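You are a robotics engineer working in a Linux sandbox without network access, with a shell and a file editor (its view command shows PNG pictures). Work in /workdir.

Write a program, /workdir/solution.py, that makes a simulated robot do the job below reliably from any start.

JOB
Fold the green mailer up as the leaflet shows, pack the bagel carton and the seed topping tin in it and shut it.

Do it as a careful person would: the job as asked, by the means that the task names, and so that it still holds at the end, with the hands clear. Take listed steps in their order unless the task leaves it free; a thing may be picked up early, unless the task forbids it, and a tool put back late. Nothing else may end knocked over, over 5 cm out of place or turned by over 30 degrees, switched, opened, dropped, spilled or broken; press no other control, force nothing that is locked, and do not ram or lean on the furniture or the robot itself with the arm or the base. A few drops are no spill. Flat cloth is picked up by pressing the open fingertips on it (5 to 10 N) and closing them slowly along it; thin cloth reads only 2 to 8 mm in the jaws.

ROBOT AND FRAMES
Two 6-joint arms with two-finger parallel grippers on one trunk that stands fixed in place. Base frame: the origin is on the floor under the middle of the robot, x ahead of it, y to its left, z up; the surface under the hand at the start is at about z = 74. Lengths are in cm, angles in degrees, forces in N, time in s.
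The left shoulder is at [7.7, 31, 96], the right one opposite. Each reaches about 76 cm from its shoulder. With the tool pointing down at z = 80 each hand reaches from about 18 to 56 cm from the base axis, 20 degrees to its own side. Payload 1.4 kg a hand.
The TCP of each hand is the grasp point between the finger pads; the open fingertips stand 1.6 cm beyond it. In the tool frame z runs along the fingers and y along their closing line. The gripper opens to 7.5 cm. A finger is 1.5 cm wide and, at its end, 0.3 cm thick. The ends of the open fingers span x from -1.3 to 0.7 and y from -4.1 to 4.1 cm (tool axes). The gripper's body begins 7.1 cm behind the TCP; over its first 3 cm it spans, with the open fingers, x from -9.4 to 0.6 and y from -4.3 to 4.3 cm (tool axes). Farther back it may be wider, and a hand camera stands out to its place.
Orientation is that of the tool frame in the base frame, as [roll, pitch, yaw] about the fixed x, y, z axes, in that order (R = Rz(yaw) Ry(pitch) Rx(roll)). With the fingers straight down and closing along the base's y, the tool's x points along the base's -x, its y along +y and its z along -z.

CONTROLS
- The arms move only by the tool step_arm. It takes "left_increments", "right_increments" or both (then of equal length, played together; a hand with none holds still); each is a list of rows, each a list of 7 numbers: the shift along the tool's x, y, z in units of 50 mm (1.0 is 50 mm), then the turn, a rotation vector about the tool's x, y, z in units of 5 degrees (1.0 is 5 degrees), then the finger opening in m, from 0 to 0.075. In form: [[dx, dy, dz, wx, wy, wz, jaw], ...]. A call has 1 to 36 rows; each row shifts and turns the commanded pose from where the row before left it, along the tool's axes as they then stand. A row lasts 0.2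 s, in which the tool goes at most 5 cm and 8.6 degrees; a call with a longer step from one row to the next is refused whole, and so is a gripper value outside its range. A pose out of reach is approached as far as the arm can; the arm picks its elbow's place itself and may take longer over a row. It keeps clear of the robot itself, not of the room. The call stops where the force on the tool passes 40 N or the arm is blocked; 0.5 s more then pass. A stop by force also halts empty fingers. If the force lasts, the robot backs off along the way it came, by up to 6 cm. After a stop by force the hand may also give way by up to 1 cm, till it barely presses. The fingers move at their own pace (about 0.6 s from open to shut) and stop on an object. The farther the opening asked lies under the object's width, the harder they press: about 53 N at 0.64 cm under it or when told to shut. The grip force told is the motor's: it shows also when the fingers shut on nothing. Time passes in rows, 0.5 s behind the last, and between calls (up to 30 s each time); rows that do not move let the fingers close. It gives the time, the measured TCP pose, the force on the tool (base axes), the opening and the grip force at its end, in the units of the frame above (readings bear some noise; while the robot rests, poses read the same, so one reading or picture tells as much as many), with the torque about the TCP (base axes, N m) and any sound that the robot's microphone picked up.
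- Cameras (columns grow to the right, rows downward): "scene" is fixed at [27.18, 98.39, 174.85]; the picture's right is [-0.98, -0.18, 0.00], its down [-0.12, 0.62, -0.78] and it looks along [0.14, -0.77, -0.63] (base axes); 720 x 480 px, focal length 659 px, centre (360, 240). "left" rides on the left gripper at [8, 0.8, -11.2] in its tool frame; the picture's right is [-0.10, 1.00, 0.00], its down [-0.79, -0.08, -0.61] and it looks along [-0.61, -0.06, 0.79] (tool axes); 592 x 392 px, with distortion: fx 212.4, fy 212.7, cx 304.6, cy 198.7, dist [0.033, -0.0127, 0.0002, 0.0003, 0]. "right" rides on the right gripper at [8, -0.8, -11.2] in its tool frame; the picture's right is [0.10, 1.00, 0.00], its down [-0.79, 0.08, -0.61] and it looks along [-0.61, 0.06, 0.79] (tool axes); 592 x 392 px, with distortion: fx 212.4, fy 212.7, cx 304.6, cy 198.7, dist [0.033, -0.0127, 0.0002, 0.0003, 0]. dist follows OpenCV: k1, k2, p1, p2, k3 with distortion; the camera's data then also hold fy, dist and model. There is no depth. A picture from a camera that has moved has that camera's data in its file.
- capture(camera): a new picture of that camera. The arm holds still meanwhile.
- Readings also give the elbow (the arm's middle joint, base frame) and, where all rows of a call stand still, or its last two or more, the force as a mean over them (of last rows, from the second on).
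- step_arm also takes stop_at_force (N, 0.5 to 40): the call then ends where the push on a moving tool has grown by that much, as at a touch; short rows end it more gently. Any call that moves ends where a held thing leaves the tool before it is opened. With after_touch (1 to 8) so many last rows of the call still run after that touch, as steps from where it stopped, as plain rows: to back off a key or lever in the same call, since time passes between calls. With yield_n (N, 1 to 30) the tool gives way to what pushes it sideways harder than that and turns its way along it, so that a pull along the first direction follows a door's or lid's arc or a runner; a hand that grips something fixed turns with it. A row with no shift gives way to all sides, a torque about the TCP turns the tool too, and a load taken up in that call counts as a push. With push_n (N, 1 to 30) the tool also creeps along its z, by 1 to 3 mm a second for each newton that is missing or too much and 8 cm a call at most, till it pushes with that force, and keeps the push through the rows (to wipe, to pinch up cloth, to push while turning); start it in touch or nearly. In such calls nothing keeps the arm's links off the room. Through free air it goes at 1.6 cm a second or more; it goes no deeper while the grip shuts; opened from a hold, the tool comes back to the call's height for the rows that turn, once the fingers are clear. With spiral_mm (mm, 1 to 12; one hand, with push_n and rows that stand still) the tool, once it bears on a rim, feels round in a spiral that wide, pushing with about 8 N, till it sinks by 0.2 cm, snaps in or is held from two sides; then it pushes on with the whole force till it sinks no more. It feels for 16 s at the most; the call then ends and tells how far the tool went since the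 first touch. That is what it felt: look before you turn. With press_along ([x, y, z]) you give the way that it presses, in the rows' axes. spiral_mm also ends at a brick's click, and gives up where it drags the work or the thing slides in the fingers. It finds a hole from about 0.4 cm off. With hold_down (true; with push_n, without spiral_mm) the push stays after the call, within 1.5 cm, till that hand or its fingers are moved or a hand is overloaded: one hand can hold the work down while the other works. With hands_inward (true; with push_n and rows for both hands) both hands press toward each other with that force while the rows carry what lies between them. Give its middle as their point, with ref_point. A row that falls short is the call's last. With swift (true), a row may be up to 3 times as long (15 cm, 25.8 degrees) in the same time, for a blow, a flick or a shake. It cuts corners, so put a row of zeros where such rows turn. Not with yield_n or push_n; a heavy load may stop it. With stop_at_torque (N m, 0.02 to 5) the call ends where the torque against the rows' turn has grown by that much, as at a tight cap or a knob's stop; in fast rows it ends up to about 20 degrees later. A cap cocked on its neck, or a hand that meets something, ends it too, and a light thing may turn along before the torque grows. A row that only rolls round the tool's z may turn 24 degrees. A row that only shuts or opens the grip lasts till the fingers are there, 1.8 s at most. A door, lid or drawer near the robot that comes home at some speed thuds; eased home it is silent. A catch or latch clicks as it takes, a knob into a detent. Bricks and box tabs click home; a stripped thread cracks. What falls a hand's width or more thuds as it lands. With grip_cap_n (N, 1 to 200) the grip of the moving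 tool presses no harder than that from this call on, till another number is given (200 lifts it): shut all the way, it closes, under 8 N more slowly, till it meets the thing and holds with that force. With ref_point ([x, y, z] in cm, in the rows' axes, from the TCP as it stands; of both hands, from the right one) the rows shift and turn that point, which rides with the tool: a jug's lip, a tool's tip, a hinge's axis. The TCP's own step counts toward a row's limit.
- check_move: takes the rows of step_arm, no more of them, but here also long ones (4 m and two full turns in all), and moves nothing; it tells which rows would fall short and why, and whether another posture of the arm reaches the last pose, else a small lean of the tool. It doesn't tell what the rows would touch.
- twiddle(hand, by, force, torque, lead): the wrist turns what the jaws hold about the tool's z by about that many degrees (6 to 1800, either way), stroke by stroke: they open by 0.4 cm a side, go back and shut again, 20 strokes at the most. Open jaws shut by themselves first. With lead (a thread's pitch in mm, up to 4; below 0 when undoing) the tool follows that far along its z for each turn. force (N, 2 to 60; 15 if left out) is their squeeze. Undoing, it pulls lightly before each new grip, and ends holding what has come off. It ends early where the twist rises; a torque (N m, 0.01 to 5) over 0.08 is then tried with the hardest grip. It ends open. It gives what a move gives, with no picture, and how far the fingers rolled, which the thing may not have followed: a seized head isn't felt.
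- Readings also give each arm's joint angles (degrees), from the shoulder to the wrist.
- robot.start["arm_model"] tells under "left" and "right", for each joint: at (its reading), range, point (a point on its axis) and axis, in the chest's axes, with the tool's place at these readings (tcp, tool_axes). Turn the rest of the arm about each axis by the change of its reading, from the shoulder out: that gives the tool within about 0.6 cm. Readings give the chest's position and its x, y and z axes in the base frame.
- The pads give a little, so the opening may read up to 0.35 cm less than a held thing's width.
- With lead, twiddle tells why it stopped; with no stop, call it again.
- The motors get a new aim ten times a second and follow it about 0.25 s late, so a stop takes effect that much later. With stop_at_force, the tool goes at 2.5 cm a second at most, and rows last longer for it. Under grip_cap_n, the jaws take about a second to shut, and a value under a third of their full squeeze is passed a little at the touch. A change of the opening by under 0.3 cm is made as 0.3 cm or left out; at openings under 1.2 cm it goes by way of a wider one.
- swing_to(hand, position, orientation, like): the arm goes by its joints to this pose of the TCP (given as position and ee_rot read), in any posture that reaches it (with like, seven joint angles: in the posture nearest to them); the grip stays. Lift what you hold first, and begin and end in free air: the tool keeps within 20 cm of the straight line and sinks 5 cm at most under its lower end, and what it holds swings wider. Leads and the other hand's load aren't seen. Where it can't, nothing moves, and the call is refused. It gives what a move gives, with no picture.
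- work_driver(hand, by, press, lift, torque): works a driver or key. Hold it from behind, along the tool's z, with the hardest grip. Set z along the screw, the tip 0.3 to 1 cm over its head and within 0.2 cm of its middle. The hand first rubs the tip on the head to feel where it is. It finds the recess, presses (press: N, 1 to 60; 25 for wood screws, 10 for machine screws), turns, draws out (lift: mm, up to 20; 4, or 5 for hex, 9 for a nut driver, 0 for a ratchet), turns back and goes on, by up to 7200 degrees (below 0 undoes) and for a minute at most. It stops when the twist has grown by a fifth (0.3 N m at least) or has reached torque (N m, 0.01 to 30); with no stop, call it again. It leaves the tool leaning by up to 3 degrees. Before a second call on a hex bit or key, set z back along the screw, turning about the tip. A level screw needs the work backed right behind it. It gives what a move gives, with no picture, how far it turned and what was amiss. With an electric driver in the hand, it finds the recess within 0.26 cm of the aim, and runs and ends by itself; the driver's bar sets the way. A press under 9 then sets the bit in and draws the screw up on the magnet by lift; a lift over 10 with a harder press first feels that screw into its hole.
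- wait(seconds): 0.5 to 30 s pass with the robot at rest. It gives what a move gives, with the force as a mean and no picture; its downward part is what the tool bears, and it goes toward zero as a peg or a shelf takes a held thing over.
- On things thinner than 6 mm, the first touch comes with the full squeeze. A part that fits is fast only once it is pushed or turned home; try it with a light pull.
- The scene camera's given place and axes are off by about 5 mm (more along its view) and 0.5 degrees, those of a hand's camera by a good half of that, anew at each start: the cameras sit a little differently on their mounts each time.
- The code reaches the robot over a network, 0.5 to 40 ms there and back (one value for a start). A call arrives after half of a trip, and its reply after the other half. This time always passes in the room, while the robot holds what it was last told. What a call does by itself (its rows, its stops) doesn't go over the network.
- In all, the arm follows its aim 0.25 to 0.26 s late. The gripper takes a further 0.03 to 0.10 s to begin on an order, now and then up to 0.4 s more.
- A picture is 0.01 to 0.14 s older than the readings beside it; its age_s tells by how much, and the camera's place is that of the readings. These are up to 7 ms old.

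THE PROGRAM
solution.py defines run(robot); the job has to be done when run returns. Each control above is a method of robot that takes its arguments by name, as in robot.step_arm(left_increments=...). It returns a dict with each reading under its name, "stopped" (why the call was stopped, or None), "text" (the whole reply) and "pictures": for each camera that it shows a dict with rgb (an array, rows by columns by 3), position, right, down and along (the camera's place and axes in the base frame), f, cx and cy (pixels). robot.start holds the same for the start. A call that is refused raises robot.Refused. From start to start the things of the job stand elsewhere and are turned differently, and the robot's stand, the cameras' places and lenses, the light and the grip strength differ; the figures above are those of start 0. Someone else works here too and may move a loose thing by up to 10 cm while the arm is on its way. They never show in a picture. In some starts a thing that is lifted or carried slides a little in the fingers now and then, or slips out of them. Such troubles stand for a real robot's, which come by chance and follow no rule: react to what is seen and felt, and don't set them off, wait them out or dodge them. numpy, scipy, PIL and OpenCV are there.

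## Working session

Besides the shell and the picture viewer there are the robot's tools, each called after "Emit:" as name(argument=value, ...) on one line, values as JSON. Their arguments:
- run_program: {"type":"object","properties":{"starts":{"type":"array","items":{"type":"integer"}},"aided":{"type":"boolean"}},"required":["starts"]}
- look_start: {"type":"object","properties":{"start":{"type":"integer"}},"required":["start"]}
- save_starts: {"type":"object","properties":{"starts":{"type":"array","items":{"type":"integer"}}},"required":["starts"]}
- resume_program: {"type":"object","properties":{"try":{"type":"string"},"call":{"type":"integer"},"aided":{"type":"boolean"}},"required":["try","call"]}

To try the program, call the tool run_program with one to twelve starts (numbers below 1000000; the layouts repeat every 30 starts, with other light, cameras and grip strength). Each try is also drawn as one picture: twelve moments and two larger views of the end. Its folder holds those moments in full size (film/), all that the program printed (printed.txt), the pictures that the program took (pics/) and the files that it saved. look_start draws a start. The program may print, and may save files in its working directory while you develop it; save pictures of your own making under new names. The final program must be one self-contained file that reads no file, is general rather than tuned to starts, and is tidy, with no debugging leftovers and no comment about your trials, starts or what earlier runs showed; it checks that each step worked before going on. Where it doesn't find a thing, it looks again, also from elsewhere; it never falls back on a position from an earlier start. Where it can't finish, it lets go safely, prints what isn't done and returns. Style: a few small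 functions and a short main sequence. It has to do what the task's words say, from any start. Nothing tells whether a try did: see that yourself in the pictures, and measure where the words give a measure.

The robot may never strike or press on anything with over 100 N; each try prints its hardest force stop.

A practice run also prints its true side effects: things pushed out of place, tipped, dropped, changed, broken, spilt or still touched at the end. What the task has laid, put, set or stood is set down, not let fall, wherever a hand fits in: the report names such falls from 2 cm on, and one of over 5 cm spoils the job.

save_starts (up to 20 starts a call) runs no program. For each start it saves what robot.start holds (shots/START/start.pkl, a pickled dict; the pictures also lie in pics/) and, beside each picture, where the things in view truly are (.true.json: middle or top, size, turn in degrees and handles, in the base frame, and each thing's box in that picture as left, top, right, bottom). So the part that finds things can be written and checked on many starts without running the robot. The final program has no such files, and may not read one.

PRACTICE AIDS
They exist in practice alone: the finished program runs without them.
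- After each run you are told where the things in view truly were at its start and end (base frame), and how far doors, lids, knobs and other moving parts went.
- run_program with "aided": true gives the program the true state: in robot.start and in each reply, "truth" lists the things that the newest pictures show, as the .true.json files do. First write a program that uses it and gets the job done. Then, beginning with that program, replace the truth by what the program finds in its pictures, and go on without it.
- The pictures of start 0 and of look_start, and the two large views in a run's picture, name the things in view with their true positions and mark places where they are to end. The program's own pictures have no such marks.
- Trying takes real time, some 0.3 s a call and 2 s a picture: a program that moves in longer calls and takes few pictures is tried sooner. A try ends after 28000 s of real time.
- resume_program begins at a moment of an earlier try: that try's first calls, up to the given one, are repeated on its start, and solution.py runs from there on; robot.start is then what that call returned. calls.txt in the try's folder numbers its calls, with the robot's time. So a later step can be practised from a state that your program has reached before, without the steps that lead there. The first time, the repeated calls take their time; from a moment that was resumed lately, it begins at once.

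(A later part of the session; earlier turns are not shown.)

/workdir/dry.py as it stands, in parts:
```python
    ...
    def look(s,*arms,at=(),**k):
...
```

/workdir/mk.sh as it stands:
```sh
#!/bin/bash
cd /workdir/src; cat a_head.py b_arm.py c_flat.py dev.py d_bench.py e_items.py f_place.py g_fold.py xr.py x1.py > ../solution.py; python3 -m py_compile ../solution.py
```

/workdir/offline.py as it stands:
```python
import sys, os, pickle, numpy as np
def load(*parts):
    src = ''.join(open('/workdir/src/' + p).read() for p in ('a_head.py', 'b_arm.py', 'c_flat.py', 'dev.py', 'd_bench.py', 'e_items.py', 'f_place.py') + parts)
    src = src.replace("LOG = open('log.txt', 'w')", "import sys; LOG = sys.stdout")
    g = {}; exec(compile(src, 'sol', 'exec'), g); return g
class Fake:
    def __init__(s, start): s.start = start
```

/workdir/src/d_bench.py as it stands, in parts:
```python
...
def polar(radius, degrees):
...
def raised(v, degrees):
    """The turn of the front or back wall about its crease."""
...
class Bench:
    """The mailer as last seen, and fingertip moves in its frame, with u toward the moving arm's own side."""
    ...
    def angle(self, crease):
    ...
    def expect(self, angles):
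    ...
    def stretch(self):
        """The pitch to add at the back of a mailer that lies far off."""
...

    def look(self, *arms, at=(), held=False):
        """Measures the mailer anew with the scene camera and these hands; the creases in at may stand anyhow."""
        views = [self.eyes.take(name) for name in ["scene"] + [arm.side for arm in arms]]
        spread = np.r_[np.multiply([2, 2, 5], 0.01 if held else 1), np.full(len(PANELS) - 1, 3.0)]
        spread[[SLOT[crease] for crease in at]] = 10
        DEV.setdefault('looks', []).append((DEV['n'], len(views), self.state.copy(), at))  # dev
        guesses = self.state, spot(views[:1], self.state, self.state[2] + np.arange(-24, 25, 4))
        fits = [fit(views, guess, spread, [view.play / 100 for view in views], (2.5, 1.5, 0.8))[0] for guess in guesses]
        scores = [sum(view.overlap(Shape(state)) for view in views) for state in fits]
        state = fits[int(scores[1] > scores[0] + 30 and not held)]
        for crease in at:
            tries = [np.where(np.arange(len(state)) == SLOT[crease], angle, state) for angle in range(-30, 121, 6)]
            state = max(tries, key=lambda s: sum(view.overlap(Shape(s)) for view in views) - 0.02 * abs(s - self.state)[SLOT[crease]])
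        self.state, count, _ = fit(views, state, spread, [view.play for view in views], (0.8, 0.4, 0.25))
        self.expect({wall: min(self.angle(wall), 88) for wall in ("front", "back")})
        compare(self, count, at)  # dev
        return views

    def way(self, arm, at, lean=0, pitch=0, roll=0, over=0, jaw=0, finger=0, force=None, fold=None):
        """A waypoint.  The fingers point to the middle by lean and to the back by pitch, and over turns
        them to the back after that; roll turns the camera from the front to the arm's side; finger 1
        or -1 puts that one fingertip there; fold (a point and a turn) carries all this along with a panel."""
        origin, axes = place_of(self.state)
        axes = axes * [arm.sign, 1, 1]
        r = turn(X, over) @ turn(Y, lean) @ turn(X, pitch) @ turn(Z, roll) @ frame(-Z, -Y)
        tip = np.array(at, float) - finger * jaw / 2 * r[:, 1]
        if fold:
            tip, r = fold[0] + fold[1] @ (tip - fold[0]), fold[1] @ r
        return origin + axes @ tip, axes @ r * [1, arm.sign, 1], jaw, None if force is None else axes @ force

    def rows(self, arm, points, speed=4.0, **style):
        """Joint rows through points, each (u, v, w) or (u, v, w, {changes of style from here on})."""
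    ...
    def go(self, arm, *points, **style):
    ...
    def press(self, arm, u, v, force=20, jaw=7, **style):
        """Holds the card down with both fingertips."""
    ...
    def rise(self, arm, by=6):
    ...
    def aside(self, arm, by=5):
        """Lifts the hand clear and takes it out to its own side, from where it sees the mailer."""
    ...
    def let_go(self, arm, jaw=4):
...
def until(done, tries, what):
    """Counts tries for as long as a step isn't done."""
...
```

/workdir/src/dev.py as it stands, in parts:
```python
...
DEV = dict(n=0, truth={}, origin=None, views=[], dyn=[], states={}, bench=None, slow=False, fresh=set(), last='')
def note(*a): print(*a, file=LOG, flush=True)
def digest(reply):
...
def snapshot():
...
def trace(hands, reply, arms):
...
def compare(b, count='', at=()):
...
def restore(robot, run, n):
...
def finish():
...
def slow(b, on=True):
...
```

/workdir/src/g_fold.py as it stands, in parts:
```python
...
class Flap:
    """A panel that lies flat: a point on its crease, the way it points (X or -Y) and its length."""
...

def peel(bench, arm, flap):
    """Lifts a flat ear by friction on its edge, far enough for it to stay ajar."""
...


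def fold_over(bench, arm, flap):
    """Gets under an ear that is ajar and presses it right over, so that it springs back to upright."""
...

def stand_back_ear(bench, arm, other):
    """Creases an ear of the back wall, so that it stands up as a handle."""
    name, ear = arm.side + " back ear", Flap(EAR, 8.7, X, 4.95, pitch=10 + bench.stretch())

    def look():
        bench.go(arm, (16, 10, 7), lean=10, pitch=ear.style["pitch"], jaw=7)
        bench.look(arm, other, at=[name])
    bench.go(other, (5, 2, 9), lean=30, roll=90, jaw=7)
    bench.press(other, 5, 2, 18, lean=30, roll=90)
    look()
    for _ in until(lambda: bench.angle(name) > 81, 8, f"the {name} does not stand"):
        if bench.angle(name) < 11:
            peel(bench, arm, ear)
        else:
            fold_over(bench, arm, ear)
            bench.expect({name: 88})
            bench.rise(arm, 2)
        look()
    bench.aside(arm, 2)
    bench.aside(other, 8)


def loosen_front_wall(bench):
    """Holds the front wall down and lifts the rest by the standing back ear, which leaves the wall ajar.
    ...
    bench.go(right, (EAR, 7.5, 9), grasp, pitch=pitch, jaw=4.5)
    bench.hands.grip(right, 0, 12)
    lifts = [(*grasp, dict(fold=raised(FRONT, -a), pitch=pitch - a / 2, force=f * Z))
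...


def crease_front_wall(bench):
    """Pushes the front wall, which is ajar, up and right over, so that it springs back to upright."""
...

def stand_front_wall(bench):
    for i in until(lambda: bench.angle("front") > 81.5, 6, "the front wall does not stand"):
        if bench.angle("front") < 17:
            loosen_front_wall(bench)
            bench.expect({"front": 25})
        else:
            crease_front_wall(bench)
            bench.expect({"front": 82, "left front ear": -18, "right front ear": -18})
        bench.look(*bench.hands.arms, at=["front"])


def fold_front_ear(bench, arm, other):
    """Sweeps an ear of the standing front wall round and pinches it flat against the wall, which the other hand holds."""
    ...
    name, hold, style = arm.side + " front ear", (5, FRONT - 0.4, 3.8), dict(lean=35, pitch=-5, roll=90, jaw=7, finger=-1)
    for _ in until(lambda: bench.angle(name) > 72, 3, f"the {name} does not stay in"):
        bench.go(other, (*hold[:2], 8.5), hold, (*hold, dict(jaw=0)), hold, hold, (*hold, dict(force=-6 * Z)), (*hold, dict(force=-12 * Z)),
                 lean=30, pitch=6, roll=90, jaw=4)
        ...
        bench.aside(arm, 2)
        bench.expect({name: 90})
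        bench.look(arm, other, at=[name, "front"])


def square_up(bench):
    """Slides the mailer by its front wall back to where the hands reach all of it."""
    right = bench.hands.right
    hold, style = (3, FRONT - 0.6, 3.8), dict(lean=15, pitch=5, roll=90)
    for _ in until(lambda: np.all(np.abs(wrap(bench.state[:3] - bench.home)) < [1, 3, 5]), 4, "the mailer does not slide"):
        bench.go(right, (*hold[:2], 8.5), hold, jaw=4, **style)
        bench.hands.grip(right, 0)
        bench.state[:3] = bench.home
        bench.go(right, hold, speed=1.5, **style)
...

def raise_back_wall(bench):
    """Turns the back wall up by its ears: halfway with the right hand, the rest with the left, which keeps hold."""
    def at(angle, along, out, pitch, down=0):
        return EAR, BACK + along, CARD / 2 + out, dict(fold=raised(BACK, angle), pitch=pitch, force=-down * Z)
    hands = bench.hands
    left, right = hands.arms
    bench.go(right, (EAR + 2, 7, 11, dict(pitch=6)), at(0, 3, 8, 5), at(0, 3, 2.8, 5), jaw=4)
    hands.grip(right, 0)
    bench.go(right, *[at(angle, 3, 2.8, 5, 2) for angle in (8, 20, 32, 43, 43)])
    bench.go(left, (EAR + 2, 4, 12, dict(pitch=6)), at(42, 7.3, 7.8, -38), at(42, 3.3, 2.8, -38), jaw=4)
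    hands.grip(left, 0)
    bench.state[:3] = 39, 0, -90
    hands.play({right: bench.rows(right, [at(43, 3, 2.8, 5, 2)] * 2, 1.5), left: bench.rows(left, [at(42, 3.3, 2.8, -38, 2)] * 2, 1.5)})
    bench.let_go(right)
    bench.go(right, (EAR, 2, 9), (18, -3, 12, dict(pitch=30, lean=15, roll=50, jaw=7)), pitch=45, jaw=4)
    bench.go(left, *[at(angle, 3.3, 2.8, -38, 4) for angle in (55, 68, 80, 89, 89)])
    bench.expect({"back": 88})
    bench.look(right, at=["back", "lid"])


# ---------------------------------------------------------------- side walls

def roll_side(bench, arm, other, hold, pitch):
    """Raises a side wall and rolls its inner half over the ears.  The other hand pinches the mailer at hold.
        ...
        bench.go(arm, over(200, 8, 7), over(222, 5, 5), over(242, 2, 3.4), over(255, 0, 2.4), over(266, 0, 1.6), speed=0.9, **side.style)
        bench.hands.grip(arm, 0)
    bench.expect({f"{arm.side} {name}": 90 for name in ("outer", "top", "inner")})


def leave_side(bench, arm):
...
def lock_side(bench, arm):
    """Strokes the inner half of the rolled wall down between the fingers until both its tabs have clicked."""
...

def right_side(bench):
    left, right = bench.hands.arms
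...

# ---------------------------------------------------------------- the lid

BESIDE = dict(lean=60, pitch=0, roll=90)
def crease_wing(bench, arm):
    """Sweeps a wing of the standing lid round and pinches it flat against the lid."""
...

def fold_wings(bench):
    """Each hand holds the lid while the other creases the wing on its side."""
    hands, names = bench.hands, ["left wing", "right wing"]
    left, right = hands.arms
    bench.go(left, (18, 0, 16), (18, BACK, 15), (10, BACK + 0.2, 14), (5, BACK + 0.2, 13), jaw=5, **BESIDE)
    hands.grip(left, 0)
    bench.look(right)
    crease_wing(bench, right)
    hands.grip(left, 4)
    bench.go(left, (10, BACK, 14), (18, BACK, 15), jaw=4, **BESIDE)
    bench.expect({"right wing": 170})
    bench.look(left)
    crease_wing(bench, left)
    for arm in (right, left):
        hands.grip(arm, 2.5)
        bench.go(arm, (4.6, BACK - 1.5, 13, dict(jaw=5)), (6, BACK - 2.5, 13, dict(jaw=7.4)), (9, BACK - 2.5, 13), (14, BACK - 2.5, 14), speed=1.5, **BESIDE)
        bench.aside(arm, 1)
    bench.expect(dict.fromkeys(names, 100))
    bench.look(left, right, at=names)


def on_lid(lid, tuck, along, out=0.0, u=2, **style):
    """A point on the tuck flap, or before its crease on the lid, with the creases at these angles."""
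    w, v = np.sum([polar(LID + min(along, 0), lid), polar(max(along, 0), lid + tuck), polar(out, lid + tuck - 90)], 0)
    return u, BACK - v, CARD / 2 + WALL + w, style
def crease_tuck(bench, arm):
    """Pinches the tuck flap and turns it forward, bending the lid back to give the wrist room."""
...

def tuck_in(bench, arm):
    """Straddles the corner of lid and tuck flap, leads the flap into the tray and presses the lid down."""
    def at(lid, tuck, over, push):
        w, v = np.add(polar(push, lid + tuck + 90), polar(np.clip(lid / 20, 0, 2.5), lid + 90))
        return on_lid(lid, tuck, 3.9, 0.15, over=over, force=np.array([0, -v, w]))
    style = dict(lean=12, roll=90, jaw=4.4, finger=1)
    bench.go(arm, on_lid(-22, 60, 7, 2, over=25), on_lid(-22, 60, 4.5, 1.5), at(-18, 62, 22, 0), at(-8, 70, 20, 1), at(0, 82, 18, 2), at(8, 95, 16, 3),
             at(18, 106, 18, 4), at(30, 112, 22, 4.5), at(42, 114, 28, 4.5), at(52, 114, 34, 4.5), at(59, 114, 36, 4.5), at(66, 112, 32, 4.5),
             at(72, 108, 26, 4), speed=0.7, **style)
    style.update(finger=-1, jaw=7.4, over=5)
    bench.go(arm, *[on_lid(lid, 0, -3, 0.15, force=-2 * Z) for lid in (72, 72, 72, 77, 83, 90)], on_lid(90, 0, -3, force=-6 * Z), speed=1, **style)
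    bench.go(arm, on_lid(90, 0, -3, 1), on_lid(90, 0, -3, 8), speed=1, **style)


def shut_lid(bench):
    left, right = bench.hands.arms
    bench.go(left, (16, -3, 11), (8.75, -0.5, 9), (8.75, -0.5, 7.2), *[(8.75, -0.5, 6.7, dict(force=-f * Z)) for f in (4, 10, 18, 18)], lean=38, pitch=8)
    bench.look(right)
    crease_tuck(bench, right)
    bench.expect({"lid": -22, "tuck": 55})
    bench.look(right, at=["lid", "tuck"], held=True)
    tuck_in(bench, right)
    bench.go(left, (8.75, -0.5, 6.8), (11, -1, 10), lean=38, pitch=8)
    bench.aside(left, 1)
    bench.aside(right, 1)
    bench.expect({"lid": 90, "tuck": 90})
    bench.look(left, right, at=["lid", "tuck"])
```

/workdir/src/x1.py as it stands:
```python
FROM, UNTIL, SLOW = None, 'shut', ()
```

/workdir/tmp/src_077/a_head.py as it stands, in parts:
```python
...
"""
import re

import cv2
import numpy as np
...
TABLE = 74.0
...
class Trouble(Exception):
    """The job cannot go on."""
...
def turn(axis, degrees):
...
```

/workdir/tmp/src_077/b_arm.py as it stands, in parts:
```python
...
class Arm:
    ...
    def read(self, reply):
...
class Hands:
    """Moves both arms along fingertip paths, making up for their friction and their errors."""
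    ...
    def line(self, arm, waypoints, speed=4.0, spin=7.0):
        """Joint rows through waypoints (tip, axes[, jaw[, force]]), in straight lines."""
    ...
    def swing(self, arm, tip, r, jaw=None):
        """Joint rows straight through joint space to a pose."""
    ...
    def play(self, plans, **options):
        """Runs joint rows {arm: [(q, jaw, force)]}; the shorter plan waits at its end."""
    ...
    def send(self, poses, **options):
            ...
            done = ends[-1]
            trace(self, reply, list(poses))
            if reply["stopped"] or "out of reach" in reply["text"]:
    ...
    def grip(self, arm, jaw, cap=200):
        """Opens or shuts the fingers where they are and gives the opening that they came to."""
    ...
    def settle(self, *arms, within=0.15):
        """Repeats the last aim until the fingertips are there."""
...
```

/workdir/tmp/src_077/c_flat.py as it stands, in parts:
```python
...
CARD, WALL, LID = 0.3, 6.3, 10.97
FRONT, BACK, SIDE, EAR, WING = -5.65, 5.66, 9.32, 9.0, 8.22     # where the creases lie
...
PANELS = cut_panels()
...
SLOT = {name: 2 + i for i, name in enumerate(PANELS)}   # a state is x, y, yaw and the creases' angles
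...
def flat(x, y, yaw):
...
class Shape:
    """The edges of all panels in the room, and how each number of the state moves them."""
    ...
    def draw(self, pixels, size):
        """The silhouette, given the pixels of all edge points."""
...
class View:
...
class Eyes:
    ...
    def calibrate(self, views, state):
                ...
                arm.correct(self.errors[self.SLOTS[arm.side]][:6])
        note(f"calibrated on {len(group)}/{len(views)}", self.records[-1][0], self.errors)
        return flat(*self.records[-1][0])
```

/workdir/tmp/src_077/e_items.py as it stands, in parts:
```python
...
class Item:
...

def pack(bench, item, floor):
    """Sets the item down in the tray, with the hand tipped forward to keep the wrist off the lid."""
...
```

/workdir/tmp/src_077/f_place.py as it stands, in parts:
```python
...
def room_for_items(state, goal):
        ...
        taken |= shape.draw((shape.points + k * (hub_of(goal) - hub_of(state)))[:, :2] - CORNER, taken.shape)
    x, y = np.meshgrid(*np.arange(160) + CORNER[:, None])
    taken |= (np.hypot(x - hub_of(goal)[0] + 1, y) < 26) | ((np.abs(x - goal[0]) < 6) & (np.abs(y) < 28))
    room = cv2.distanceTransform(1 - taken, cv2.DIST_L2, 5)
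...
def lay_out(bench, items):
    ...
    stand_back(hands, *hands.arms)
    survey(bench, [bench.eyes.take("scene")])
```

```bash
cd /workdir; for s in 2 5; do echo == $s; grep -E "SEE|STAGE|TROUBLE|MISS" runs/079_start$s/log.txt | tail -22 | cut -c1-130; tail -6 runs/079_start$s/log.txt | cut -c1-330; done
```

```text
== 2
STAGE lay 0
  SEE (52.1 -19.1 37.7) err (-0.05 -0.12 -0.32)   
  SEE (52.1 -19.1 37.8) err (-0.02 -0.15 -0.19)   
  SEE (47.2 -9.8 37.4) err (-0.04 -0.16 0.37)   
  SEE (42.9 -5.0 0.0) err (-0.04 -0.05 0.03)   
  SEE (39.2 -4.5 -42.0) err (-0.02 -0.10 0.03)   
  SEE (36.6 -0.0 -93.0) err (-0.03 -0.05 0.00)   
  SEE (38.8 0.1 -90.8) err (-0.04 -0.17 0.19)   
  SEE (38.8 0.2 -90.8) err (-0.03 -0.12 0.22)   
STAGE lbe 77
  SEE (38.7 0.1 -90.8) err (-0.09 -0.14 0.19) 310 lbe=-2/0 
  SEE (38.7 0.0 -90.9) err (-0.09 -0.18 0.14) 304 lbe=6/9 
  SEE (38.7 -0.0 -90.8) err (-0.07 -0.24 0.16) 299 lfe=-4/0 lbe=15/16 
  SEE (38.7 0.1 -90.9) err (-0.06 -0.11 0.15) 310 lbe=73/90 
  SEE (38.7 0.1 -90.9) err (-0.08 -0.10 0.13) 310 lbe=68/94 
  SEE (38.7 0.1 -90.9) err (-0.07 -0.09 0.13) 307 lbe=68/97 
  SEE (38.7 0.1 -90.9) err (-0.06 -0.10 0.11) 309 lbe=64/99 
  SEE (38.7 0.1 -90.9) err (-0.07 -0.10 0.13) 314 lbe=64/100 
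  SEE (38.7 0.1 -90.9) err (-0.07 -0.07 0.13) 308 lbe=63/101 
TROUBLE the left back ear does not stand
131  L(-5.8 8.5 0.7) e(-0.3 -0.2 0.1) F(-1 -1 6) j0.0/36 lbe=172  
132  L(-11.8 8.3 6.9) e(-0.1 -0.4 -0.6) F(1 0 -5) j0.0/36 lbe=101  
133  L(-11.9 7.9 8.5) e(-0.1 -0.4 -0.4) F(1 -4 -3) j0.0/36   
134  L(-16.1 9.7 7.0) e(-0.1 -0.3 0.0) F(-1 -7 0) j7.0/0   
  SEE (38.7 0.1 -90.9) err (-0.07 -0.07 0.13) 308 lbe=63/101 
TROUBLE the left back ear does not stand
== 5
  SEE (45.1 5.3 -166.2) err (-0.05 -0.04 -0.25)   
  SEE (41.4 2.2 -115.8) err (-0.12 0.01 0.16)   
  SEE (40.5 -0.0 -90.1) err (-0.07 -0.02 -0.12)   
  SEE (42.7 0.1 -90.3) err (-0.08 0.01 -0.30)   
  SEE (42.7 0.2 -90.3) err (-0.07 0.06 -0.29)   
STAGE lbe 68
  SEE (42.7 0.0 -90.4) err (-0.12 -0.06 -0.35) 332 lbe=-3/0 
  SEE (42.7 -0.1 -90.4) err (-0.08 -0.20 -0.38) 313 lbe=8/8 
  SEE (42.7 -0.0 -90.4) err (-0.08 -0.11 -0.40) 318 lbe=18/15 
  SEE (42.7 0.0 -90.6) err (-0.08 -0.08 -0.55) 358 lbe=61/90 
  SEE (42.7 0.1 -90.6) err (-0.10 -0.05 -0.56) 373 lbe=109/95 
STAGE rbe 104
  SEE (42.6 0.2 -90.6) err (-0.16 0.12 0.41) 409 lbe=109/94 rbe=-1/0 
  SEE (42.6 0.2 -90.5) err (-0.15 0.15 -0.55) 406 lbe=107/94 rbe=8/9 
  SEE (42.6 0.3 -90.5) err (-0.15 0.17 -0.53) 406 lbe=104/94 rbe=15/15 
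  SEE (42.6 0.3 -90.5) err (-0.15 0.18 -0.45) 428 lbe=103/94 rbe=69/90 
  SEE (42.6 0.3 -90.4) err (-0.15 0.18 -0.43) 434 lbe=103/94 rbe=68/94 
  SEE (42.6 0.3 -90.4) err (-0.16 0.16 -0.43) 432 lbe=103/94 rbe=66/97 
  SEE (42.6 0.3 -90.4) err (-0.16 0.17 -0.43) 430 lbe=103/94 rbe=65/99 
  SEE (42.6 0.3 -90.4) err (-0.16 0.18 -0.42) 429 lbe=104/94 rbe=64/100 
  SEE (42.6 0.3 -90.4) err (-0.16 0.17 -0.41) 427 lbe=104/94 rbe=63/101 
TROUBLE the right back ear does not stand
158  R(5.8 8.7 0.7) e(0.3 -0.0 0.0) F(3 -3 8) j0.0/40 rbe=172  
159  R(11.6 8.4 6.9) e(-0.1 -0.3 -0.5) F(-1 -1 -5) j0.0/40 rbe=101  
160  R(11.6 8.4 8.4) e(-0.0 -0.1 -0.5) F(-0 -3 -2) j0.0/40   
161  R(15.8 10.0 7.0) e(-0.2 -0.0 0.0) F(3 -10 -1) j7.0/0   
  SEE (42.6 0.3 -90.4) err (-0.16 0.17 -0.41) 427 lbe=104/94 rbe=63/101 
TROUBLE the right back ear does not stand
```

```bash
cd /workdir && cat > tmp/v1.py <<'E'
import sys; sys.path.insert(0,'/workdir')
from vt import *
run=sys.argv[1]; data=data_of(run); n,k,st,at=data['looks'][int(sys.argv[2])]
vs=[mkview(d) for d in data['views'] if n-k<d['n']<=n]
T=[d for d in data['views'] if d['n']==n][0]['truth']
ims=[]
for v in vs:
    im=overlay(v,tstate(T),1,1.5); im[(v.vote>0)]=(im[(v.vote>0)]*0.7+np.array([80,0,0])).astype(np.uint8)
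    ims.append(cv2.resize(im,(640,426)))
cv2.imwrite('/workdir/tmp/v.png',np.hstack(ims))
E
python3 tmp/v1.py 079_start2 3
```

```text
(no output)
```

View /workdir/tmp/v.png

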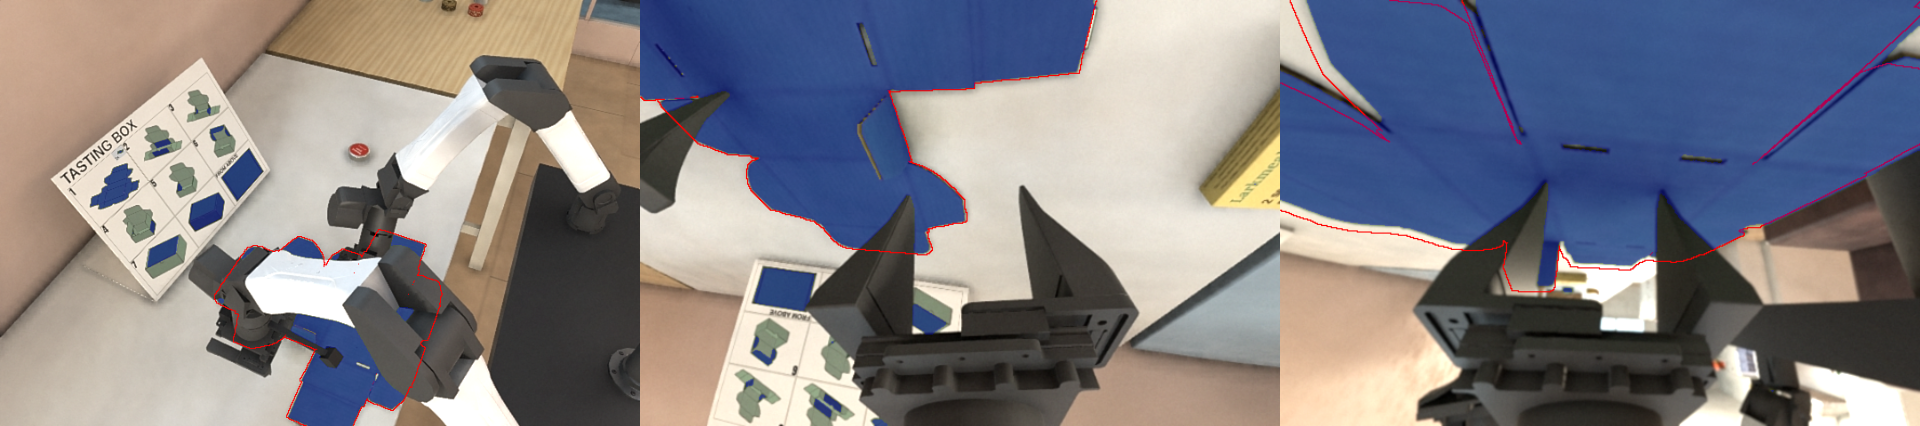

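```bash
cd /workdir && cat > tmp/v2.py <<'E'
import sys; sys.path.insert(0,'/workdir')
from vt import *
class E:
    def __init__(s,vs): s.vs=list(vs)
    def take(s,name): return s.vs.pop(0)
class A: side='x'
for run in sys.argv[1:]:
    data=data_of(run)
    for n,k,st,at in data['looks']:
        if not(at and 'back ear' in at[0]): continue
        T=tstate([d for d in data['views'] if d['n']==n][0]['truth']); o=[]
        for use in (3,2):
            vs=[mkview(d) for d in data['views'] if n-k<d['n']<=n][:use]
            b=g['Bench'](None,E(vs)); b.state=st.copy(); g['compare']=lambda *a:0
            b.look(*[A]*(use-1),at=at); o.append('%4.0f %s'%(b.angle(at[0]),(b.state-T)[:3]))
        print(run,n,at[0][:5],'%4.0f'%T[g['SLOT'][at[0]]],'|',' | '.join(o))
E
python3 tmp/v2.py 079_start0 079_start5 077_start25 2>&1 | cut -c1-150
```

```text
079_start0 83 left     0 |   -3 [-0.09 -0.17  0.18] |   -1 [-0.06 -0.08  0.2 ]
079_start0 89 left     9 |    7 [-0.12 -0.07 -0.  ] |    6 [-0.06 -0.05  0.02]
079_start0 95 left    16 |   13 [-0.13 -0.22 -0.09] |   14 [-0.08 -0.15 -0.06]
079_start0 102 left    90 |   94 [-0.12 -0.04 -0.07] |   89 [-0.06 -0.06 -0.03]
079_start0 112 right    0 |   -1 [-0.09  0.02 -0.03] |   -1 [-0.08  0.01 -0.03]
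079_start0 118 right   10 |    9 [-0.09  0.07  0.02] |    9 [-0.08  0.12  0.02]
079_start0 124 right   17 |   16 [-0.09  0.08  0.06] |   17 [-0.08  0.11  0.06]
079_start0 131 right   89 |   99 [-0.07  0.06  0.12] |   89 [-0.04  0.06  0.12]
079_start5 74 left     0 |   -3 [-0.12 -0.06 -0.35] |   -1 [-0.1   0.01 -0.26]
079_start5 80 left     8 |    8 [-0.08 -0.2  -0.38] |   12 [-0.09 -0.05 -0.3 ]
079_start5 86 left    15 |   18 [-0.08 -0.11 -0.4 ] |   19 [-0.08 -0.03 -0.32]
079_start5 93 left    90 |   61 [-0.08 -0.08 -0.55] |   89 [-0.08 -0.03 -0.49]
079_start5 100 left    95 |  109 [-0.1  -0.05 -0.56] |   89 [-0.08 -0.04 -0.5 ]
079_start5 110 right    0 |   -1 [-0.16  0.12  0.41] |   -1 [-0.1   0.04  0.45]
079_start5 116 right    9 |    8 [-0.15  0.15 -0.55] |    8 [-0.1   0.1  -0.51]
079_start5 122 right   15 |   15 [-0.15  0.17 -0.53] |   15 [-0.12  0.13 -0.48]
079_start5 129 right   90 |   69 [-0.15  0.18 -0.45] |   90 [-0.11  0.12 -0.42]
079_start5 136 right   94 |   68 [-0.15  0.18 -0.43] |   89 [-0.1   0.12 -0.41]
079_start5 143 right   97 |   66 [-0.16  0.16 -0.43] |   90 [-0.11  0.11 -0.39]
079_start5 150 right   99 |   65 [-0.16  0.17 -0.43] |   90 [-0.12  0.11 -0.4 ]
079_start5 157 right  100 |   64 [-0.16  0.18 -0.42] |   90 [-0.12  0.13 -0.38]
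079_start5 164 right  101 |   63 [-0.16  0.17 -0.41] |   89 [-0.12  0.11 -0.37]
077_start25 79 left     0 |   -4 [-0.01 -0.18 -0.13] |   -1 [ 0.03 -0.13 -0.07]
077_start25 85 left     9 |    5 [ 0.   -0.2  -0.25] |    6 [ 0.04 -0.16 -0.21]
077_start25 91 left    15 |   13 [-0.08 -0.22 -0.34] |   14 [ 0.02 -0.21 -0.24]
077_start25 98 left    89 |   94 [-0.06 -0.2  -0.33] |   89 [ 0.04 -0.19 -0.29]
077_start25 108 right    0 |   -1 [ 0.04 -0.11 -0.32] |   -1 [-0.   -0.15 -0.32]
077_start25 114 right   11 |   10 [ 0.05 -0.11 -0.29] |   10 [ 0.01 -0.13 -0.3 ]
077_start25 120 right   17 |   16 [ 0.04 -0.1  -0.25] |   17 [-0.01 -0.11 -0.27]
077_start25 127 right   90 |  100 [ 0.06 -0.12 -0.26] |  120 [ 0.05 -0.18 -0.28]
```

```bash
cd /workdir && for s in 0 3; do echo == $s; awk '/STAGE front/,0' runs/079_start$s/log.txt | grep -E "SEE|STAGE|TROUBLE|MISS|heard|stopped|in tray|ITEM" | sed -e 's/  */ /g' | cut -c1-150; done
```

```text
== 0
STAGE front 135
 SEE (38.8 2.6 -48.0) err (-0.06 -0.01 -0.05) 642 front=28/27 
 SEE (38.8 2.6 -47.9) err (0.01 0.00 0.07) 692 front=83/83 
STAGE square 161
 SEE (38.3 -0.4 -90.4) err (-0.08 0.00 -0.38) 536 
STAGE rfe 174
 SEE (38.1 -0.2 -88.3) err (-0.10 0.04 -0.33) 348 
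 SEE (38.2 -0.2 -87.6) err (-0.06 -0.02 0.38) 588 front=84/83 rfe=92/91 
STAGE lfe 189
 SEE (38.1 -0.4 -89.7) err (-0.08 -0.05 0.31) 360 
 SEE (38.2 -0.5 -90.7) err (-0.05 -0.01 0.27) 630 front=85/83 lfe=91/91 
STAGE back 204
 SEE (38.9 -0.0 -89.5) err (-0.12 0.06 -0.48) 374 back=88/89 lid=0/0 
STAGE right 216
256 R(9.3 -2.5 1.9) e(0.3 -1.0 -0.9) F(-1 2 18) j0.9/11 fw=84 riw=99 rwt=81 ['heard: click, click']
 SEE (38.8 -0.2 -88.7) err (-0.07 -0.04 0.32) 404 rt=90/80 ri=90/99 
STAGE left 263
 SEE (39.0 -0.4 -88.0) err (-0.01 -0.02 0.02) 281 rt=89/80 ri=90/100 
293 L(-9.2 -1.7 3.7) e(-0.2 -0.2 0.5) F(-0 -2 24) j0.9/20 M(39.0 -0.8 -89) fw=88 liw=100 lwt=80 ['heard: click, click']
 SEE (39.0 -0.7 -88.3) err (-0.05 0.04 0.72) 474 lid=4/-0 lt=89/80 li=90/99 rt=88/79 ri=90/100 
STAGE carton 306
 ITEM bagel (40.6 38.0 -0.1) (40.8 37.8 75.1 180.0)
in tray [39.37 -1.18 91.2 ]
 SEE (38.9 -0.6 -88.5) err (-0.05 -0.03 0.49) 397 lt=85/80 li=90/99 ro=100/90 rt=89/79 ri=90/100 
STAGE tin 330
 ITEM seed (60.7 -35.2 30.0) (59.4 -34.8 74.8 91.0)
 ITEM seed (58.8 -34.9 30.0) (59.4 -34.8 74.8 91.0)
in tray [39.38 0.24 26.3 ]
 SEE (38.9 -0.7 -88.7) err (-0.01 -0.08 0.32) 398 li=90/99 rt=85/79 ri=90/100 
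STAGE wings 355
 SEE (38.9 -0.6 -88.4) err (-0.03 -0.03 0.62) 364 li=90/99 rt=85/79 ri=90/100 
 SEE (38.7 -0.5 -90.5) err (-0.08 0.16 -0.48) 386 tuck=-6/0 lfe=85/90 li=90/99 ri=90/100 
 SEE (39.6 -1.0 -90.7) err (-0.08 -0.04 0.28) 471 lfe=80/90 lbe=82/90 li=90/99 lw=102/102 ri=90/100 rw=102/103 
STAGE shut 382
 SEE (39.6 -1.0 -90.8) err (-0.13 -0.01 0.24) 352 lfe=79/90 lbe=80/90 lt=77/87 ri=90/100 
 SEE (39.6 -1.0 -90.8) err (-0.12 0.09 0.24) 265 lid=-16/-22 tuck=52/55 lfe=81/90 lbe=77/90 lt=77/91 ri=90/100 
 SEE (39.6 -1.1 -90.9) err (-0.11 0.02 0.08) 538 lid=86/91 tuck=90/88 lfe=81/90 lbe=82/90 lt=76/91 ri=90/100 
STAGE end 404
== 3
STAGE front 139
 SEE (39.1 2.7 -48.3) err (0.11 0.05 -0.33) 533 front=27/26 rbe=97/90 
 SEE (39.1 2.8 -48.3) err (0.07 -0.05 -0.29) 666 front=84/83 rbe=95/90 
STAGE square 165
 SEE (38.3 -0.1 -90.8) err (0.08 -0.04 0.17) 597 
STAGE rfe 175
 SEE (38.1 0.2 -88.1) err (0.02 0.07 -0.11) 392 
 SEE (38.3 0.2 -87.1) err (0.03 -0.01 -0.05) 637 front=84/83 rfe=97/91 
STAGE lfe 190
 SEE (38.4 -0.0 -89.5) err (0.01 -0.03 -0.51) 440 rfe=97/91 
 SEE (38.6 -0.2 -90.5) err (0.07 0.02 -0.49) 683 front=85/83 lfe=91/90 rfe=97/91 
STAGE back 205
 SEE (38.8 0.1 -89.4) err (0.02 0.05 -0.41) 367 back=88/89 lid=-0/0 lbe=93/89 rfe=97/91 
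STAGE right 217
248 R(9.5 -2.2 2.7) e(0.5 -0.7 0.7) F(1 -6 31) j0.9/26 riw=101 rwt=80 ['heard: click, click']
 SEE (38.6 -0.1 -90.1) err (0.04 -0.00 -0.07) 303 rfe=97/90 rt=90/79 ri=90/100 
STAGE left 255
 SEE (38.7 -0.2 -89.2) err (0.04 0.03 0.76) 372 rfe=97/90 rt=89/79 ri=90/101 
291 L(-9.1 -1.6 3.5) e(-0.1 -0.1 -0.3) F(1 1 -0) j0.9/26 lwt=80 ['heard: click, click']
 SEE (38.7 -0.3 -88.9) err (0.02 0.02 0.07) 535 lid=4/0 lt=88/80 li=90/99 rfe=97/90 rt=88/78 ri=90/101 
STAGE carton 306
 ITEM bagel (48.2 37.0 0.6) (48.3 36.9 75.1 1.0)
in tray [39.16 -0.52 91.2 ]
 SEE (38.6 -0.2 -89.0) err (0.02 0.05 0.04) 499 li=90/99 rfe=97/90 rt=84/78 ri=90/101 
STAGE tin 327
 ITEM seed (60.6 -44.3 30.0) (60.6 -44.1 74.8 -171.0)
in tray [39.03 -0.21 29.4 ]
 SEE (38.6 -0.3 -89.0) err (0.01 0.04 -0.03) 491 lfe=84/90 lt=75/80 li=90/99 rfe=97/90 ri=90/101 
STAGE wings 348
 SEE (38.6 -0.2 -88.8) err (0.06 0.07 0.20) 347 lfe=82/90 lt=70/80 li=90/99 rfe=97/90 ri=90/101 
 SEE (38.7 0.0 -89.2) err (0.11 0.22 1.84) 456 tuck=-6/-0 lfe=78/90 lt=69/80 li=90/99 rfe=97/90 ri=90/101 !!
 SEE (39.5 -0.7 -89.3) err (0.01 0.09 -0.28) 542 lfe=78/90 lt=67/80 li=90/99 lw=106/102 rfe=97/90 rbe=82/90 ri=90/101 rw=108/103 
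STAGE shut 375
 SEE (39.5 -0.7 -89.4) err (0.04 0.07 -0.39) 390 lfe=77/90 lt=65/80 li=90/99 lw=110/102 rfe=97/90 rbe=81/90 ri=90/101 rw=108/103 
 SEE (39.5 -0.7 -89.4) err (0.04 0.07 -0.39) 375 lid=-19/-22 tuck=55/56 lfe=73/90 lt=60/80 li=90/99 rfe=97/90 rbe=79/90 ri=90/101 rw=108/103 
 SEE (39.5 -0.8 -89.0) err (0.01 0.02 -0.02) 687 lid=91/91 tuck=85/88 lfe=74/90 lbe=84/90 lt=58/81 li=90/98 rfe=97/90 rbe=81/90 ri=90/101 rw=108/103 
STAGE end 397
```

```bash
cd /workdir && cp -r src tmp/src_079 && python3 - <<'E'
def sub(f,a,b,n=1):
    s=open(f).read(); assert s.count(a)>=1,(f,a); open(f,'w').write(s.replace(a,b) if n==0 else s.replace(a,b,n))
def between(f,a,b,new):
    s=open(f).read(); i=s.index(a); j=s.index(b,i) if b else len(s); open(f,'w').write(s[:i]+new+s[j:])
between('src/d_bench.py','    def look(','    def way(','''    def look(self, *arms, at=(), held=False):
        """Measures the mailer's place, unless it is held, and the creases in at, with the scene camera and these hands."""
        views = [self.eyes.take(name) for name in ["scene"] + [arm.side for arm in arms]]
        slots = [SLOT[crease] for crease in at]
        spread = np.r_[np.multiply([2, 2, 5], 0.01 if held else 1), np.full(len(PANELS) - 1, 3.0)]
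        spread[slots] = 10
        DEV.setdefault('looks', []).append((DEV['n'], len(views), self.state.copy(), at))  # dev

        def score(state):
            return sum(view.overlap(Shape(state)) for view in views)

        def scan(state):
            for slot in slots:
                tries = [np.where(np.arange(len(state)) == slot, angle, state) for angle in range(-30, 121, 6)]
                state = max(tries, key=lambda s: score(s) - 0.02 * abs(s - self.state)[slot])
            return state
        guesses = [self.state] + [scan(self.state), spot(views[:1], self.state, self.state[2] + np.arange(-32, 33, 4))] * (not held)
        fits = [scan(fit(views, guess, spread, [view.play / 100 for view in views], (2.5, 1.5, 0.8))[0]) for guess in guesses]
        best = max(fits, key=lambda state: score(state) + 30 * (state is fits[0]))
        found, count, _ = fit(views, best, spread, [view.play for view in views], (0.8, 0.4, 0.25))
        self.state[[0, 1, 2] + slots] = found[[0, 1, 2] + slots]
        self.expect({wall: min(self.angle(wall), 89) for wall in ("front", "back")})
        compare(self, count, at)  # dev

    def measure(self, *creases):
        """The least of these creases' angles, as both hands see them from where they are."""
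        self.look(*self.hands.arms, at=creases)
        return min(map(self.angle, creases))

''')
G='src/g_fold.py'
between(G,'def stand_back_ear','def loosen_front_wall','''def stand_back_ear(bench, arm, other):
    """Creases an ear of the back wall, so that it stands up as a handle."""
    name, ear = arm.side + " back ear", Flap(EAR, 8.7, X, 4.95, pitch=10 + bench.stretch())

    def stands():
        bench.go(arm, (16, 10, 7), lean=10, pitch=ear.style["pitch"], jaw=7)
        bench.look(arm, at=[name])
        return bench.angle(name) > 55
    bench.go(other, (5, 2, 9), lean=30, roll=90, jaw=7)
    bench.press(other, 5, 2, 18, lean=30, roll=90)
    for _ in until(stands, 6, f"the {name} does not stand"):
        if bench.angle(name) < 11:
            peel(bench, arm, ear)
        else:
            fold_over(bench, arm, ear)
            bench.expect({name: 90})
            bench.rise(arm, 2)
    bench.expect({name: 90})
    bench.aside(arm, 2)
    bench.aside(other, 8)


''')
between(G,'def stand_front_wall','def fold_front_ear','''def stand_front_wall(bench):
    for _ in until(lambda: bench.measure("front") > 81.5, 6, "the front wall does not stand"):
        if bench.angle("front") < 17 or bench.angle("front") < 60 and bench.state[2] < -65:
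            loosen_front_wall(bench)
            bench.expect({"front": 25})
        else:
            crease_front_wall(bench)
            bench.expect({"front": 82, "left front ear": -18, "right front ear": -18})


''')
sub(G,'''    for _ in until(lambda: bench.angle(name) > 72, 3, f"the {name} does not stay in"):
''','''    square_up(bench)
    for _ in until(lambda: bench.measure(name) > 72, 3, f"the {name} does not stay in"):
''')
sub(G,'''        bench.expect({name: 90})
        bench.look(arm, other, at=[name, "front"])
''','''        bench.expect({name: 90})
    bench.expect({name: 90})
''')
sub(G,'''[1, 3, 5]), 4, "the mailer does not slide"):''','''[1.5, 3, 5]), 4, "the mailer does not slide"):''')
# square_up before its first use
s=open(G).read(); i=s.index('def square_up'); j=s.index('def raise_back_wall'); sq=s[i:j]; s=s[:i]+s[j:]; i=s.index('def fold_front_ear'); open(G,'w').write(s[:i]+sq+s[i:])
between(G,'def raise_back_wall','# ---------------------------------------------------------------- side walls','''def raise_back_wall(bench):
    """Turns the back wall up by its ears: halfway with the right hand, the rest with the left, which keeps hold."""
    def at(angle, along, out, pitch, down=0):
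        return EAR, BACK + along, CARD / 2 + out, dict(fold=raised(BACK, angle), pitch=pitch, force=-down * Z)
    hands, start = bench.hands, bench.measure("back")
    left, right = hands.arms
    bench.go(right, (EAR + 2, 7, 11, dict(pitch=6)), at(start, 3, 8, 5), at(start, 3, 2.8, 5), jaw=4)
    pinch(hands, right, "right back ear")
    bench.go(right, *[at(angle, 3, 2.8, 5, 2) for angle in (*np.linspace(start, 43, 5)[1:], 43)])
    bench.go(left, (EAR + 2, 4, 12, dict(pitch=6)), at(42, 7.3, 7.8, -38), at(42, 3.3, 2.8, -38), jaw=4)
    pinch(hands, left, "left back ear")
    bench.state[:3] = bench.home = np.array([39.0, 0, -90])
    hands.play({right: bench.rows(right, [at(43, 3, 2.8, 5, 2)] * 2, 1.5), left: bench.rows(left, [at(42, 3.3, 2.8, -38, 2)] * 2, 1.5)})
    bench.let_go(right)
    bench.go(right, (EAR, 2, 9), (18, -3, 12, dict(pitch=30, lean=15, roll=50, jaw=7)), pitch=45, jaw=4)
    bench.go(left, *[at(angle, 3.3, 2.8, -38, 4) for angle in (55, 68, 80, 89, 89)])
    bench.expect({"back": 89})
    bench.look(right, at=["back"])
    if bench.angle("back") < 82:
        raise Trouble("the back wall does not stand")


''')
sub(G,'''def peel(bench, arm, flap):''','''def pinch(hands, arm, what, cap=200):
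    if hands.grip(arm, 0, cap) < 0.1:
        raise Trouble(f"the fingers have missed the {what}")


def peel(bench, arm, flap):''')
sub(G,'bench.hands.grip(right, 0, 12)','pinch(bench.hands, right, "right back ear", 12)')
sub(G,'''        bench.hands.grip(right, 0)
        bench.state[:3] = bench.home''','''        pinch(bench.hands, right, "front wall")
        bench.state[:3] = bench.home''')
sub(G,'''    bench.expect({f"{arm.side} {name}": 90 for name in ("outer", "top", "inner")})
''','')
between(G,'def right_side','# ---------------------------------------------------------------- the lid','''def fold_side(bench, arm, other, hold, pitch):
    bench.hands.heard = ""
    roll_side(bench, arm, other, hold, pitch)
    lock_side(bench, arm)
    bench.expect({"front": 89, arm.side + " outer": 90, arm.side + " top": 80, arm.side + " inner": 100})
    leave_side(bench, arm)
    leave_side(bench, other)
    if bench.measure(arm.side + " outer") < 75:
        raise Trouble(f"the {arm.side} wall has sprung open")
    bench.expect({arm.side + " outer": 90})


def fold_right_side(bench):
    left, right = bench.hands.arms
    raise_back_wall(bench)
    fold_side(bench, right, left, (EAR, 2.9, 3.5), 51)


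def fold_left_side(bench):
    left, right = bench.hands.arms
    bench.go(right, (EAR, -3, 9), (EAR, -2, 5), (EAR, 0, 2.6), jaw=3, pitch=36)
    pinch(bench.hands, right, "right wall")
    bench.look(left)
    fold_side(bench, left, right, (EAR, 0, 2.6), 36)


''')
between(G,'def fold_wings','def on_lid','''def fold_wings(bench):
    """Each hand holds the lid while the other creases the wing on its side."""
    hands, names = bench.hands, ("left wing", "right wing")
    left, right = hands.arms
    square_up(bench)
    for _ in until(lambda: bench.measure(*names) > 88, 3, "the lid's wings do not stay in"):
        bench.go(left, (18, 0, 16), (18, BACK, 15), (10, BACK + 0.2, 14), (5, BACK + 0.2, 13), jaw=5, **BESIDE)
        pinch(hands, left, "lid")
        bench.look(right)
        crease_wing(bench, right)
        hands.grip(left, 4)
        bench.go(left, (10, BACK, 14), (18, BACK, 15), jaw=4, **BESIDE)
        bench.expect({"right wing": 170})
        bench.look(left)
        crease_wing(bench, left)
        for arm in (right, left):
            hands.grip(arm, 2.5)
            bench.go(arm, (4.6, BACK - 1.5, 13, dict(jaw=5)), (6, BACK - 2.5, 13, dict(jaw=7.4)), (9, BACK - 2.5, 13), (14, BACK - 2.5, 14),
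                     speed=1.5, **BESIDE)
            bench.aside(arm, 1)
        bench.expect(dict.fromkeys(names, 102))


''')
between(G,'def tuck_in',None,'''def tuck_in(bench, arm):
    """Straddles the corner of lid and tuck flap, leads the flap into the tray and presses the lid down."""
    def at(lid, tuck, over, push):
        w, v = np.add(polar(push, lid + tuck + 90), polar(np.clip(lid / 20, 0, 2.5), lid + 90))
        return on_lid(lid, tuck, 3.9, 0.15, over=over, force=np.array([0, -v, w]))
    style = dict(lean=12, roll=90, jaw=4.4, finger=1)
    bench.go(arm, on_lid(-22, 60, 7, 2, over=25), on_lid(-22, 60, 4.5, 1.5), at(-18, 62, 22, 0), at(-8, 70, 20, 1), at(0, 82, 18, 2),
             at(8, 95, 16, 3), at(18, 106, 18, 4), at(30, 112, 22, 4.5), speed=0.7, **style)
    for i in until(lambda: arm.pose()[0][2] < TABLE + 8.6, 3, "the tuck flap does not go in"):
        bench.go(arm, *[at(lid, tuck + 3 * i, over, 4.5 + i) for lid, tuck, over in
                        ((42, 114, 28), (52, 114, 34), (59, 114, 36), (66, 112, 32))], at(72, 108, 26, 4), speed=0.7, **style)
    style.update(finger=-1, jaw=7.4, over=5)
    bench.go(arm, *[on_lid(lid, 0, -3, 0.15, force=-2 * Z) for lid in (72, 72, 72, 77, 83, 90)], on_lid(90, 0, -3, force=-6 * Z), speed=1, **style)
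    bench.go(arm, on_lid(90, 0, -3, 1), on_lid(90, 0, -3, 8), speed=1, **style)


def shut_lid(bench):
    left, right = bench.hands.arms
    for _ in until(lambda: bench.measure("lid") > 80, 1, "the lid does not stay shut"):
        bench.go(left, (16, -3, 11), (8.75, -0.5, 9), (8.75, -0.5, 7.2), *[(8.75, -0.5, 6.7, dict(force=-f * Z)) for f in (4, 10, 18, 18)],
                 lean=38, pitch=8)
        bench.look(right)
        crease_tuck(bench, right)
        tuck_in(bench, right)
        bench.go(left, (8.75, -0.5, 6.8), (11, -1, 10), lean=38, pitch=8)
        bench.aside(left, 1)
        bench.aside(right, 1)
        bench.expect({"lid": 90, "tuck": 90})
''')
sub(G,'''    bench.hands.grip(arm, 0)
    bench.go(arm, at(-10, 25)''','''    pinch(bench.hands, arm, "tuck flap")
    bench.go(arm, at(-10, 25)''')
between('src/e_items.py','def pack(',None,'''def in_tray(bench, item, floor):
    """Whether the hand's camera shows the item in the tray, on something that high."""
    arm, style = getattr(bench.hands, item.side), dict(lean=15, roll=90, over=9, jaw=6.4, speed=3)
    bench.go(arm, (0, -1, 10), **style)
    pose = item.find(bench.eyes.take(arm.side), floor)
    note('in tray', pose, bench.state[:3])  # dev
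    bench.aside(arm, 1)
    return pose is not None and np.all(np.abs(turn(Z, -bench.state[2])[:2, :2] @ (pose - bench.state[:3])[:2]) < [7, 5])


def pack(bench, item, floor):
    """Sets the item down in the tray, with the hand tipped forward to keep the wrist off the lid."""
    hands, arm = bench.hands, getattr(bench.hands, item.side)
    other, v, w = hands.arms[arm is hands.left], 0.6, floor + item.hold + 0.3
    for _ in until(lambda: in_tray(bench, item, floor), 3, f"the {item.name} is not in the mailer"):
        bench.go(arm, (26, -4, 13), lean=15, roll=90, jaw=7)
        style = dict(lean=pick(bench, item), roll=90, fold=(np.array([0, v, w]), turn(X, 9)))
        tip, r = arm.pose()
        hands.go(arm, (tip + 2 * Z, r), (tip + 4 * Z, r), speed=2)
        hands.play({arm: hands.swing(arm, *bench.way(arm, (25, -2, 5), **style)[:2])})
        bench.look(other)
        bench.go(arm, (20, -2, 9.5), (10, -1, 10), (0, 0, 10), (0, v, 8.5), speed=2.5, **style)
        hands.settle(arm)
        bench.go(arm, (0, v, w + 1), (0, v, w), speed=1.2, **style)
        jaw = item.size[1] + 0.8
        hands.grip(arm, jaw)
        bench.go(arm, (0, v, w + 2), (0, v, 7), jaw=jaw, speed=2, **style)
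''')
sub('src/f_place.py','''    x, y = np.meshgrid(*np.arange(160) + CORNER[:, None])
''','''    shape = Shape(flat(goal[0], 2.5, -48))
    taken |= shape.draw(shape.points[:, :2] - CORNER, taken.shape)
    x, y = np.meshgrid(*np.arange(160) + CORNER[:, None])
''')
sub('src/f_place.py','''    survey(bench, [bench.eyes.take("scene")])
''','''    survey(bench, [bench.eyes.take("scene")])
    for arm in hands.arms:
        bench.aside(arm, 1)
''')
open('src/h_main.py','w').write('''

# ---------------------------------------------------------------- the job

def let_all_go(bench):
    """Sets down what the hands hold and takes them clear."""
    hands = bench.hands
    for arm in hands.arms:
        with suppress(Trouble):
            tip, r = arm.pose()
            if arm.jaw == 0 and arm.width > 4:
                hands.play({arm: hands.line(arm, [(np.r_[tip[:2], TABLE + 1], r)], 1)}, stop_at_force=10)
        with suppress(Trouble):
            bench.let_go(arm, max(arm.width + 0.8, 5))
            bench.rise(arm, 12)
    for arm in hands.arms:
        with suppress(Trouble):
            stand_back(hands, arm) if bench.home is None else bench.aside(arm, 1)


def attempt(bench, step, *arguments):
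    """Does a step; after a trouble it lets go, looks at the mailer anew and starts the step again."""
    for i in range(4):
        try:
            if i and bench.home is not None:
                bench.look(*bench.hands.arms)
            step(bench, *arguments)
            return True
        except Trouble as trouble:
            print("Trouble:", trouble)
            note("TROUBLE", trouble, DEV['n'])  # dev
            if DEV.get('strict'): return False  # dev
            let_all_go(bench)
    return False


def run(robot):
    hands = Hands(robot)
    bench = Bench(hands, Eyes(hands))
    left, right = hands.arms
    carton, tin = Item("bagel carton", (11.8, 5.6, 2.2), "left"), Item("seed topping tin", (5.4, 5.4, 1.7), "right")
    bench, left, right = resume(robot, bench, carton, tin)  # dev
    steps = {"laying the blank out": (lay_out, (carton, tin)),
             "the left back ear": (stand_back_ear, left, right),
             "the right back ear": (stand_back_ear, right, left),
             "the front wall": (stand_front_wall,),
             "the right front ear": (fold_front_ear, right, left),
             "the left front ear": (fold_front_ear, left, right),
             "the back and right walls": (fold_right_side,),
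             "the left wall": (fold_left_side,),
             "packing the carton": (pack, carton, CARD),
             "packing the tin": (pack, tin, CARD + carton.size[2]),
             "the lid's wings": (fold_wings,),
             "shutting the lid": (shut_lid,)}
    steps = choose(steps)  # dev
    for i, step in enumerate(steps.values()):
        stage(list(steps)[i])  # dev
        if not attempt(bench, *step):
            print("Not done:", ", ".join(list(steps)[i:]))
            return
    print("The mailer is folded, packed and shut.")
''')
sub('src/a_head.py','import re\n','import re\nfrom contextlib import suppress\n')
sub('src/b_arm.py','trace(self, reply, list(poses))','trace(self, reply, list(poses))  # dev')
sub('src/c_flat.py','''self.records[-1][0], self.errors)''','''self.records[-1][0], self.errors)  # dev''')
open('src/xr.py','w').write('''
KEYS = 'lay lbe rbe front rfe lfe right left carton tin wings shut'.split()
def resume(robot, b, *items):
    DEV['items'] = items; digest(robot.start); DEV['strict'] = STRICT
    if FROM: b = restore(robot, *FROM[:2])
    DEV['bench'] = b; DEV['world'] = not FROM
    if 'custom' in globals(): custom(b, items)
    return b, *b.hands.arms
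def choose(steps):
    DEV['keys'] = dict(zip(steps, KEYS)); names = list(steps)[KEYS.index(FROM[2]) if FROM else 0:KEYS.index(UNTIL) + 1]
    return {k: steps[k] for k in names}
def stage(name):
    name = DEV['keys'][name]; snapshot(); note('STAGE', name, DEV['n']); DEV['world'] = name == 'lay'; slow(DEV['bench'], name in SLOW)
main = run
def run(robot):
    try: main(robot); note('STAGE end', DEV['n'])
    finally: finish()
''')
open('src/x1.py','w').write("FROM, UNTIL, SLOW, STRICT = None, 'shut', (), False\n")
sub('mk.sh','g_fold.py xr.py','g_fold.py h_main.py xr.py')
E
./mk.sh; cat offline.py | head -30
```

```text
import sys, os, pickle, numpy as np
def load(*parts):
    src = ''.join(open('/workdir/src/' + p).read() for p in ('a_head.py', 'b_arm.py', 'c_flat.py', 'dev.py', 'd_bench.py', 'e_items.py', 'f_place.py') + parts)
    src = src.replace("LOG = open('log.txt', 'w')", "import sys; LOG = sys.stdout")
    g = {}; exec(compile(src, 'sol', 'exec'), g); return g
class Fake:
    def __init__(s, start): s.start = start
```

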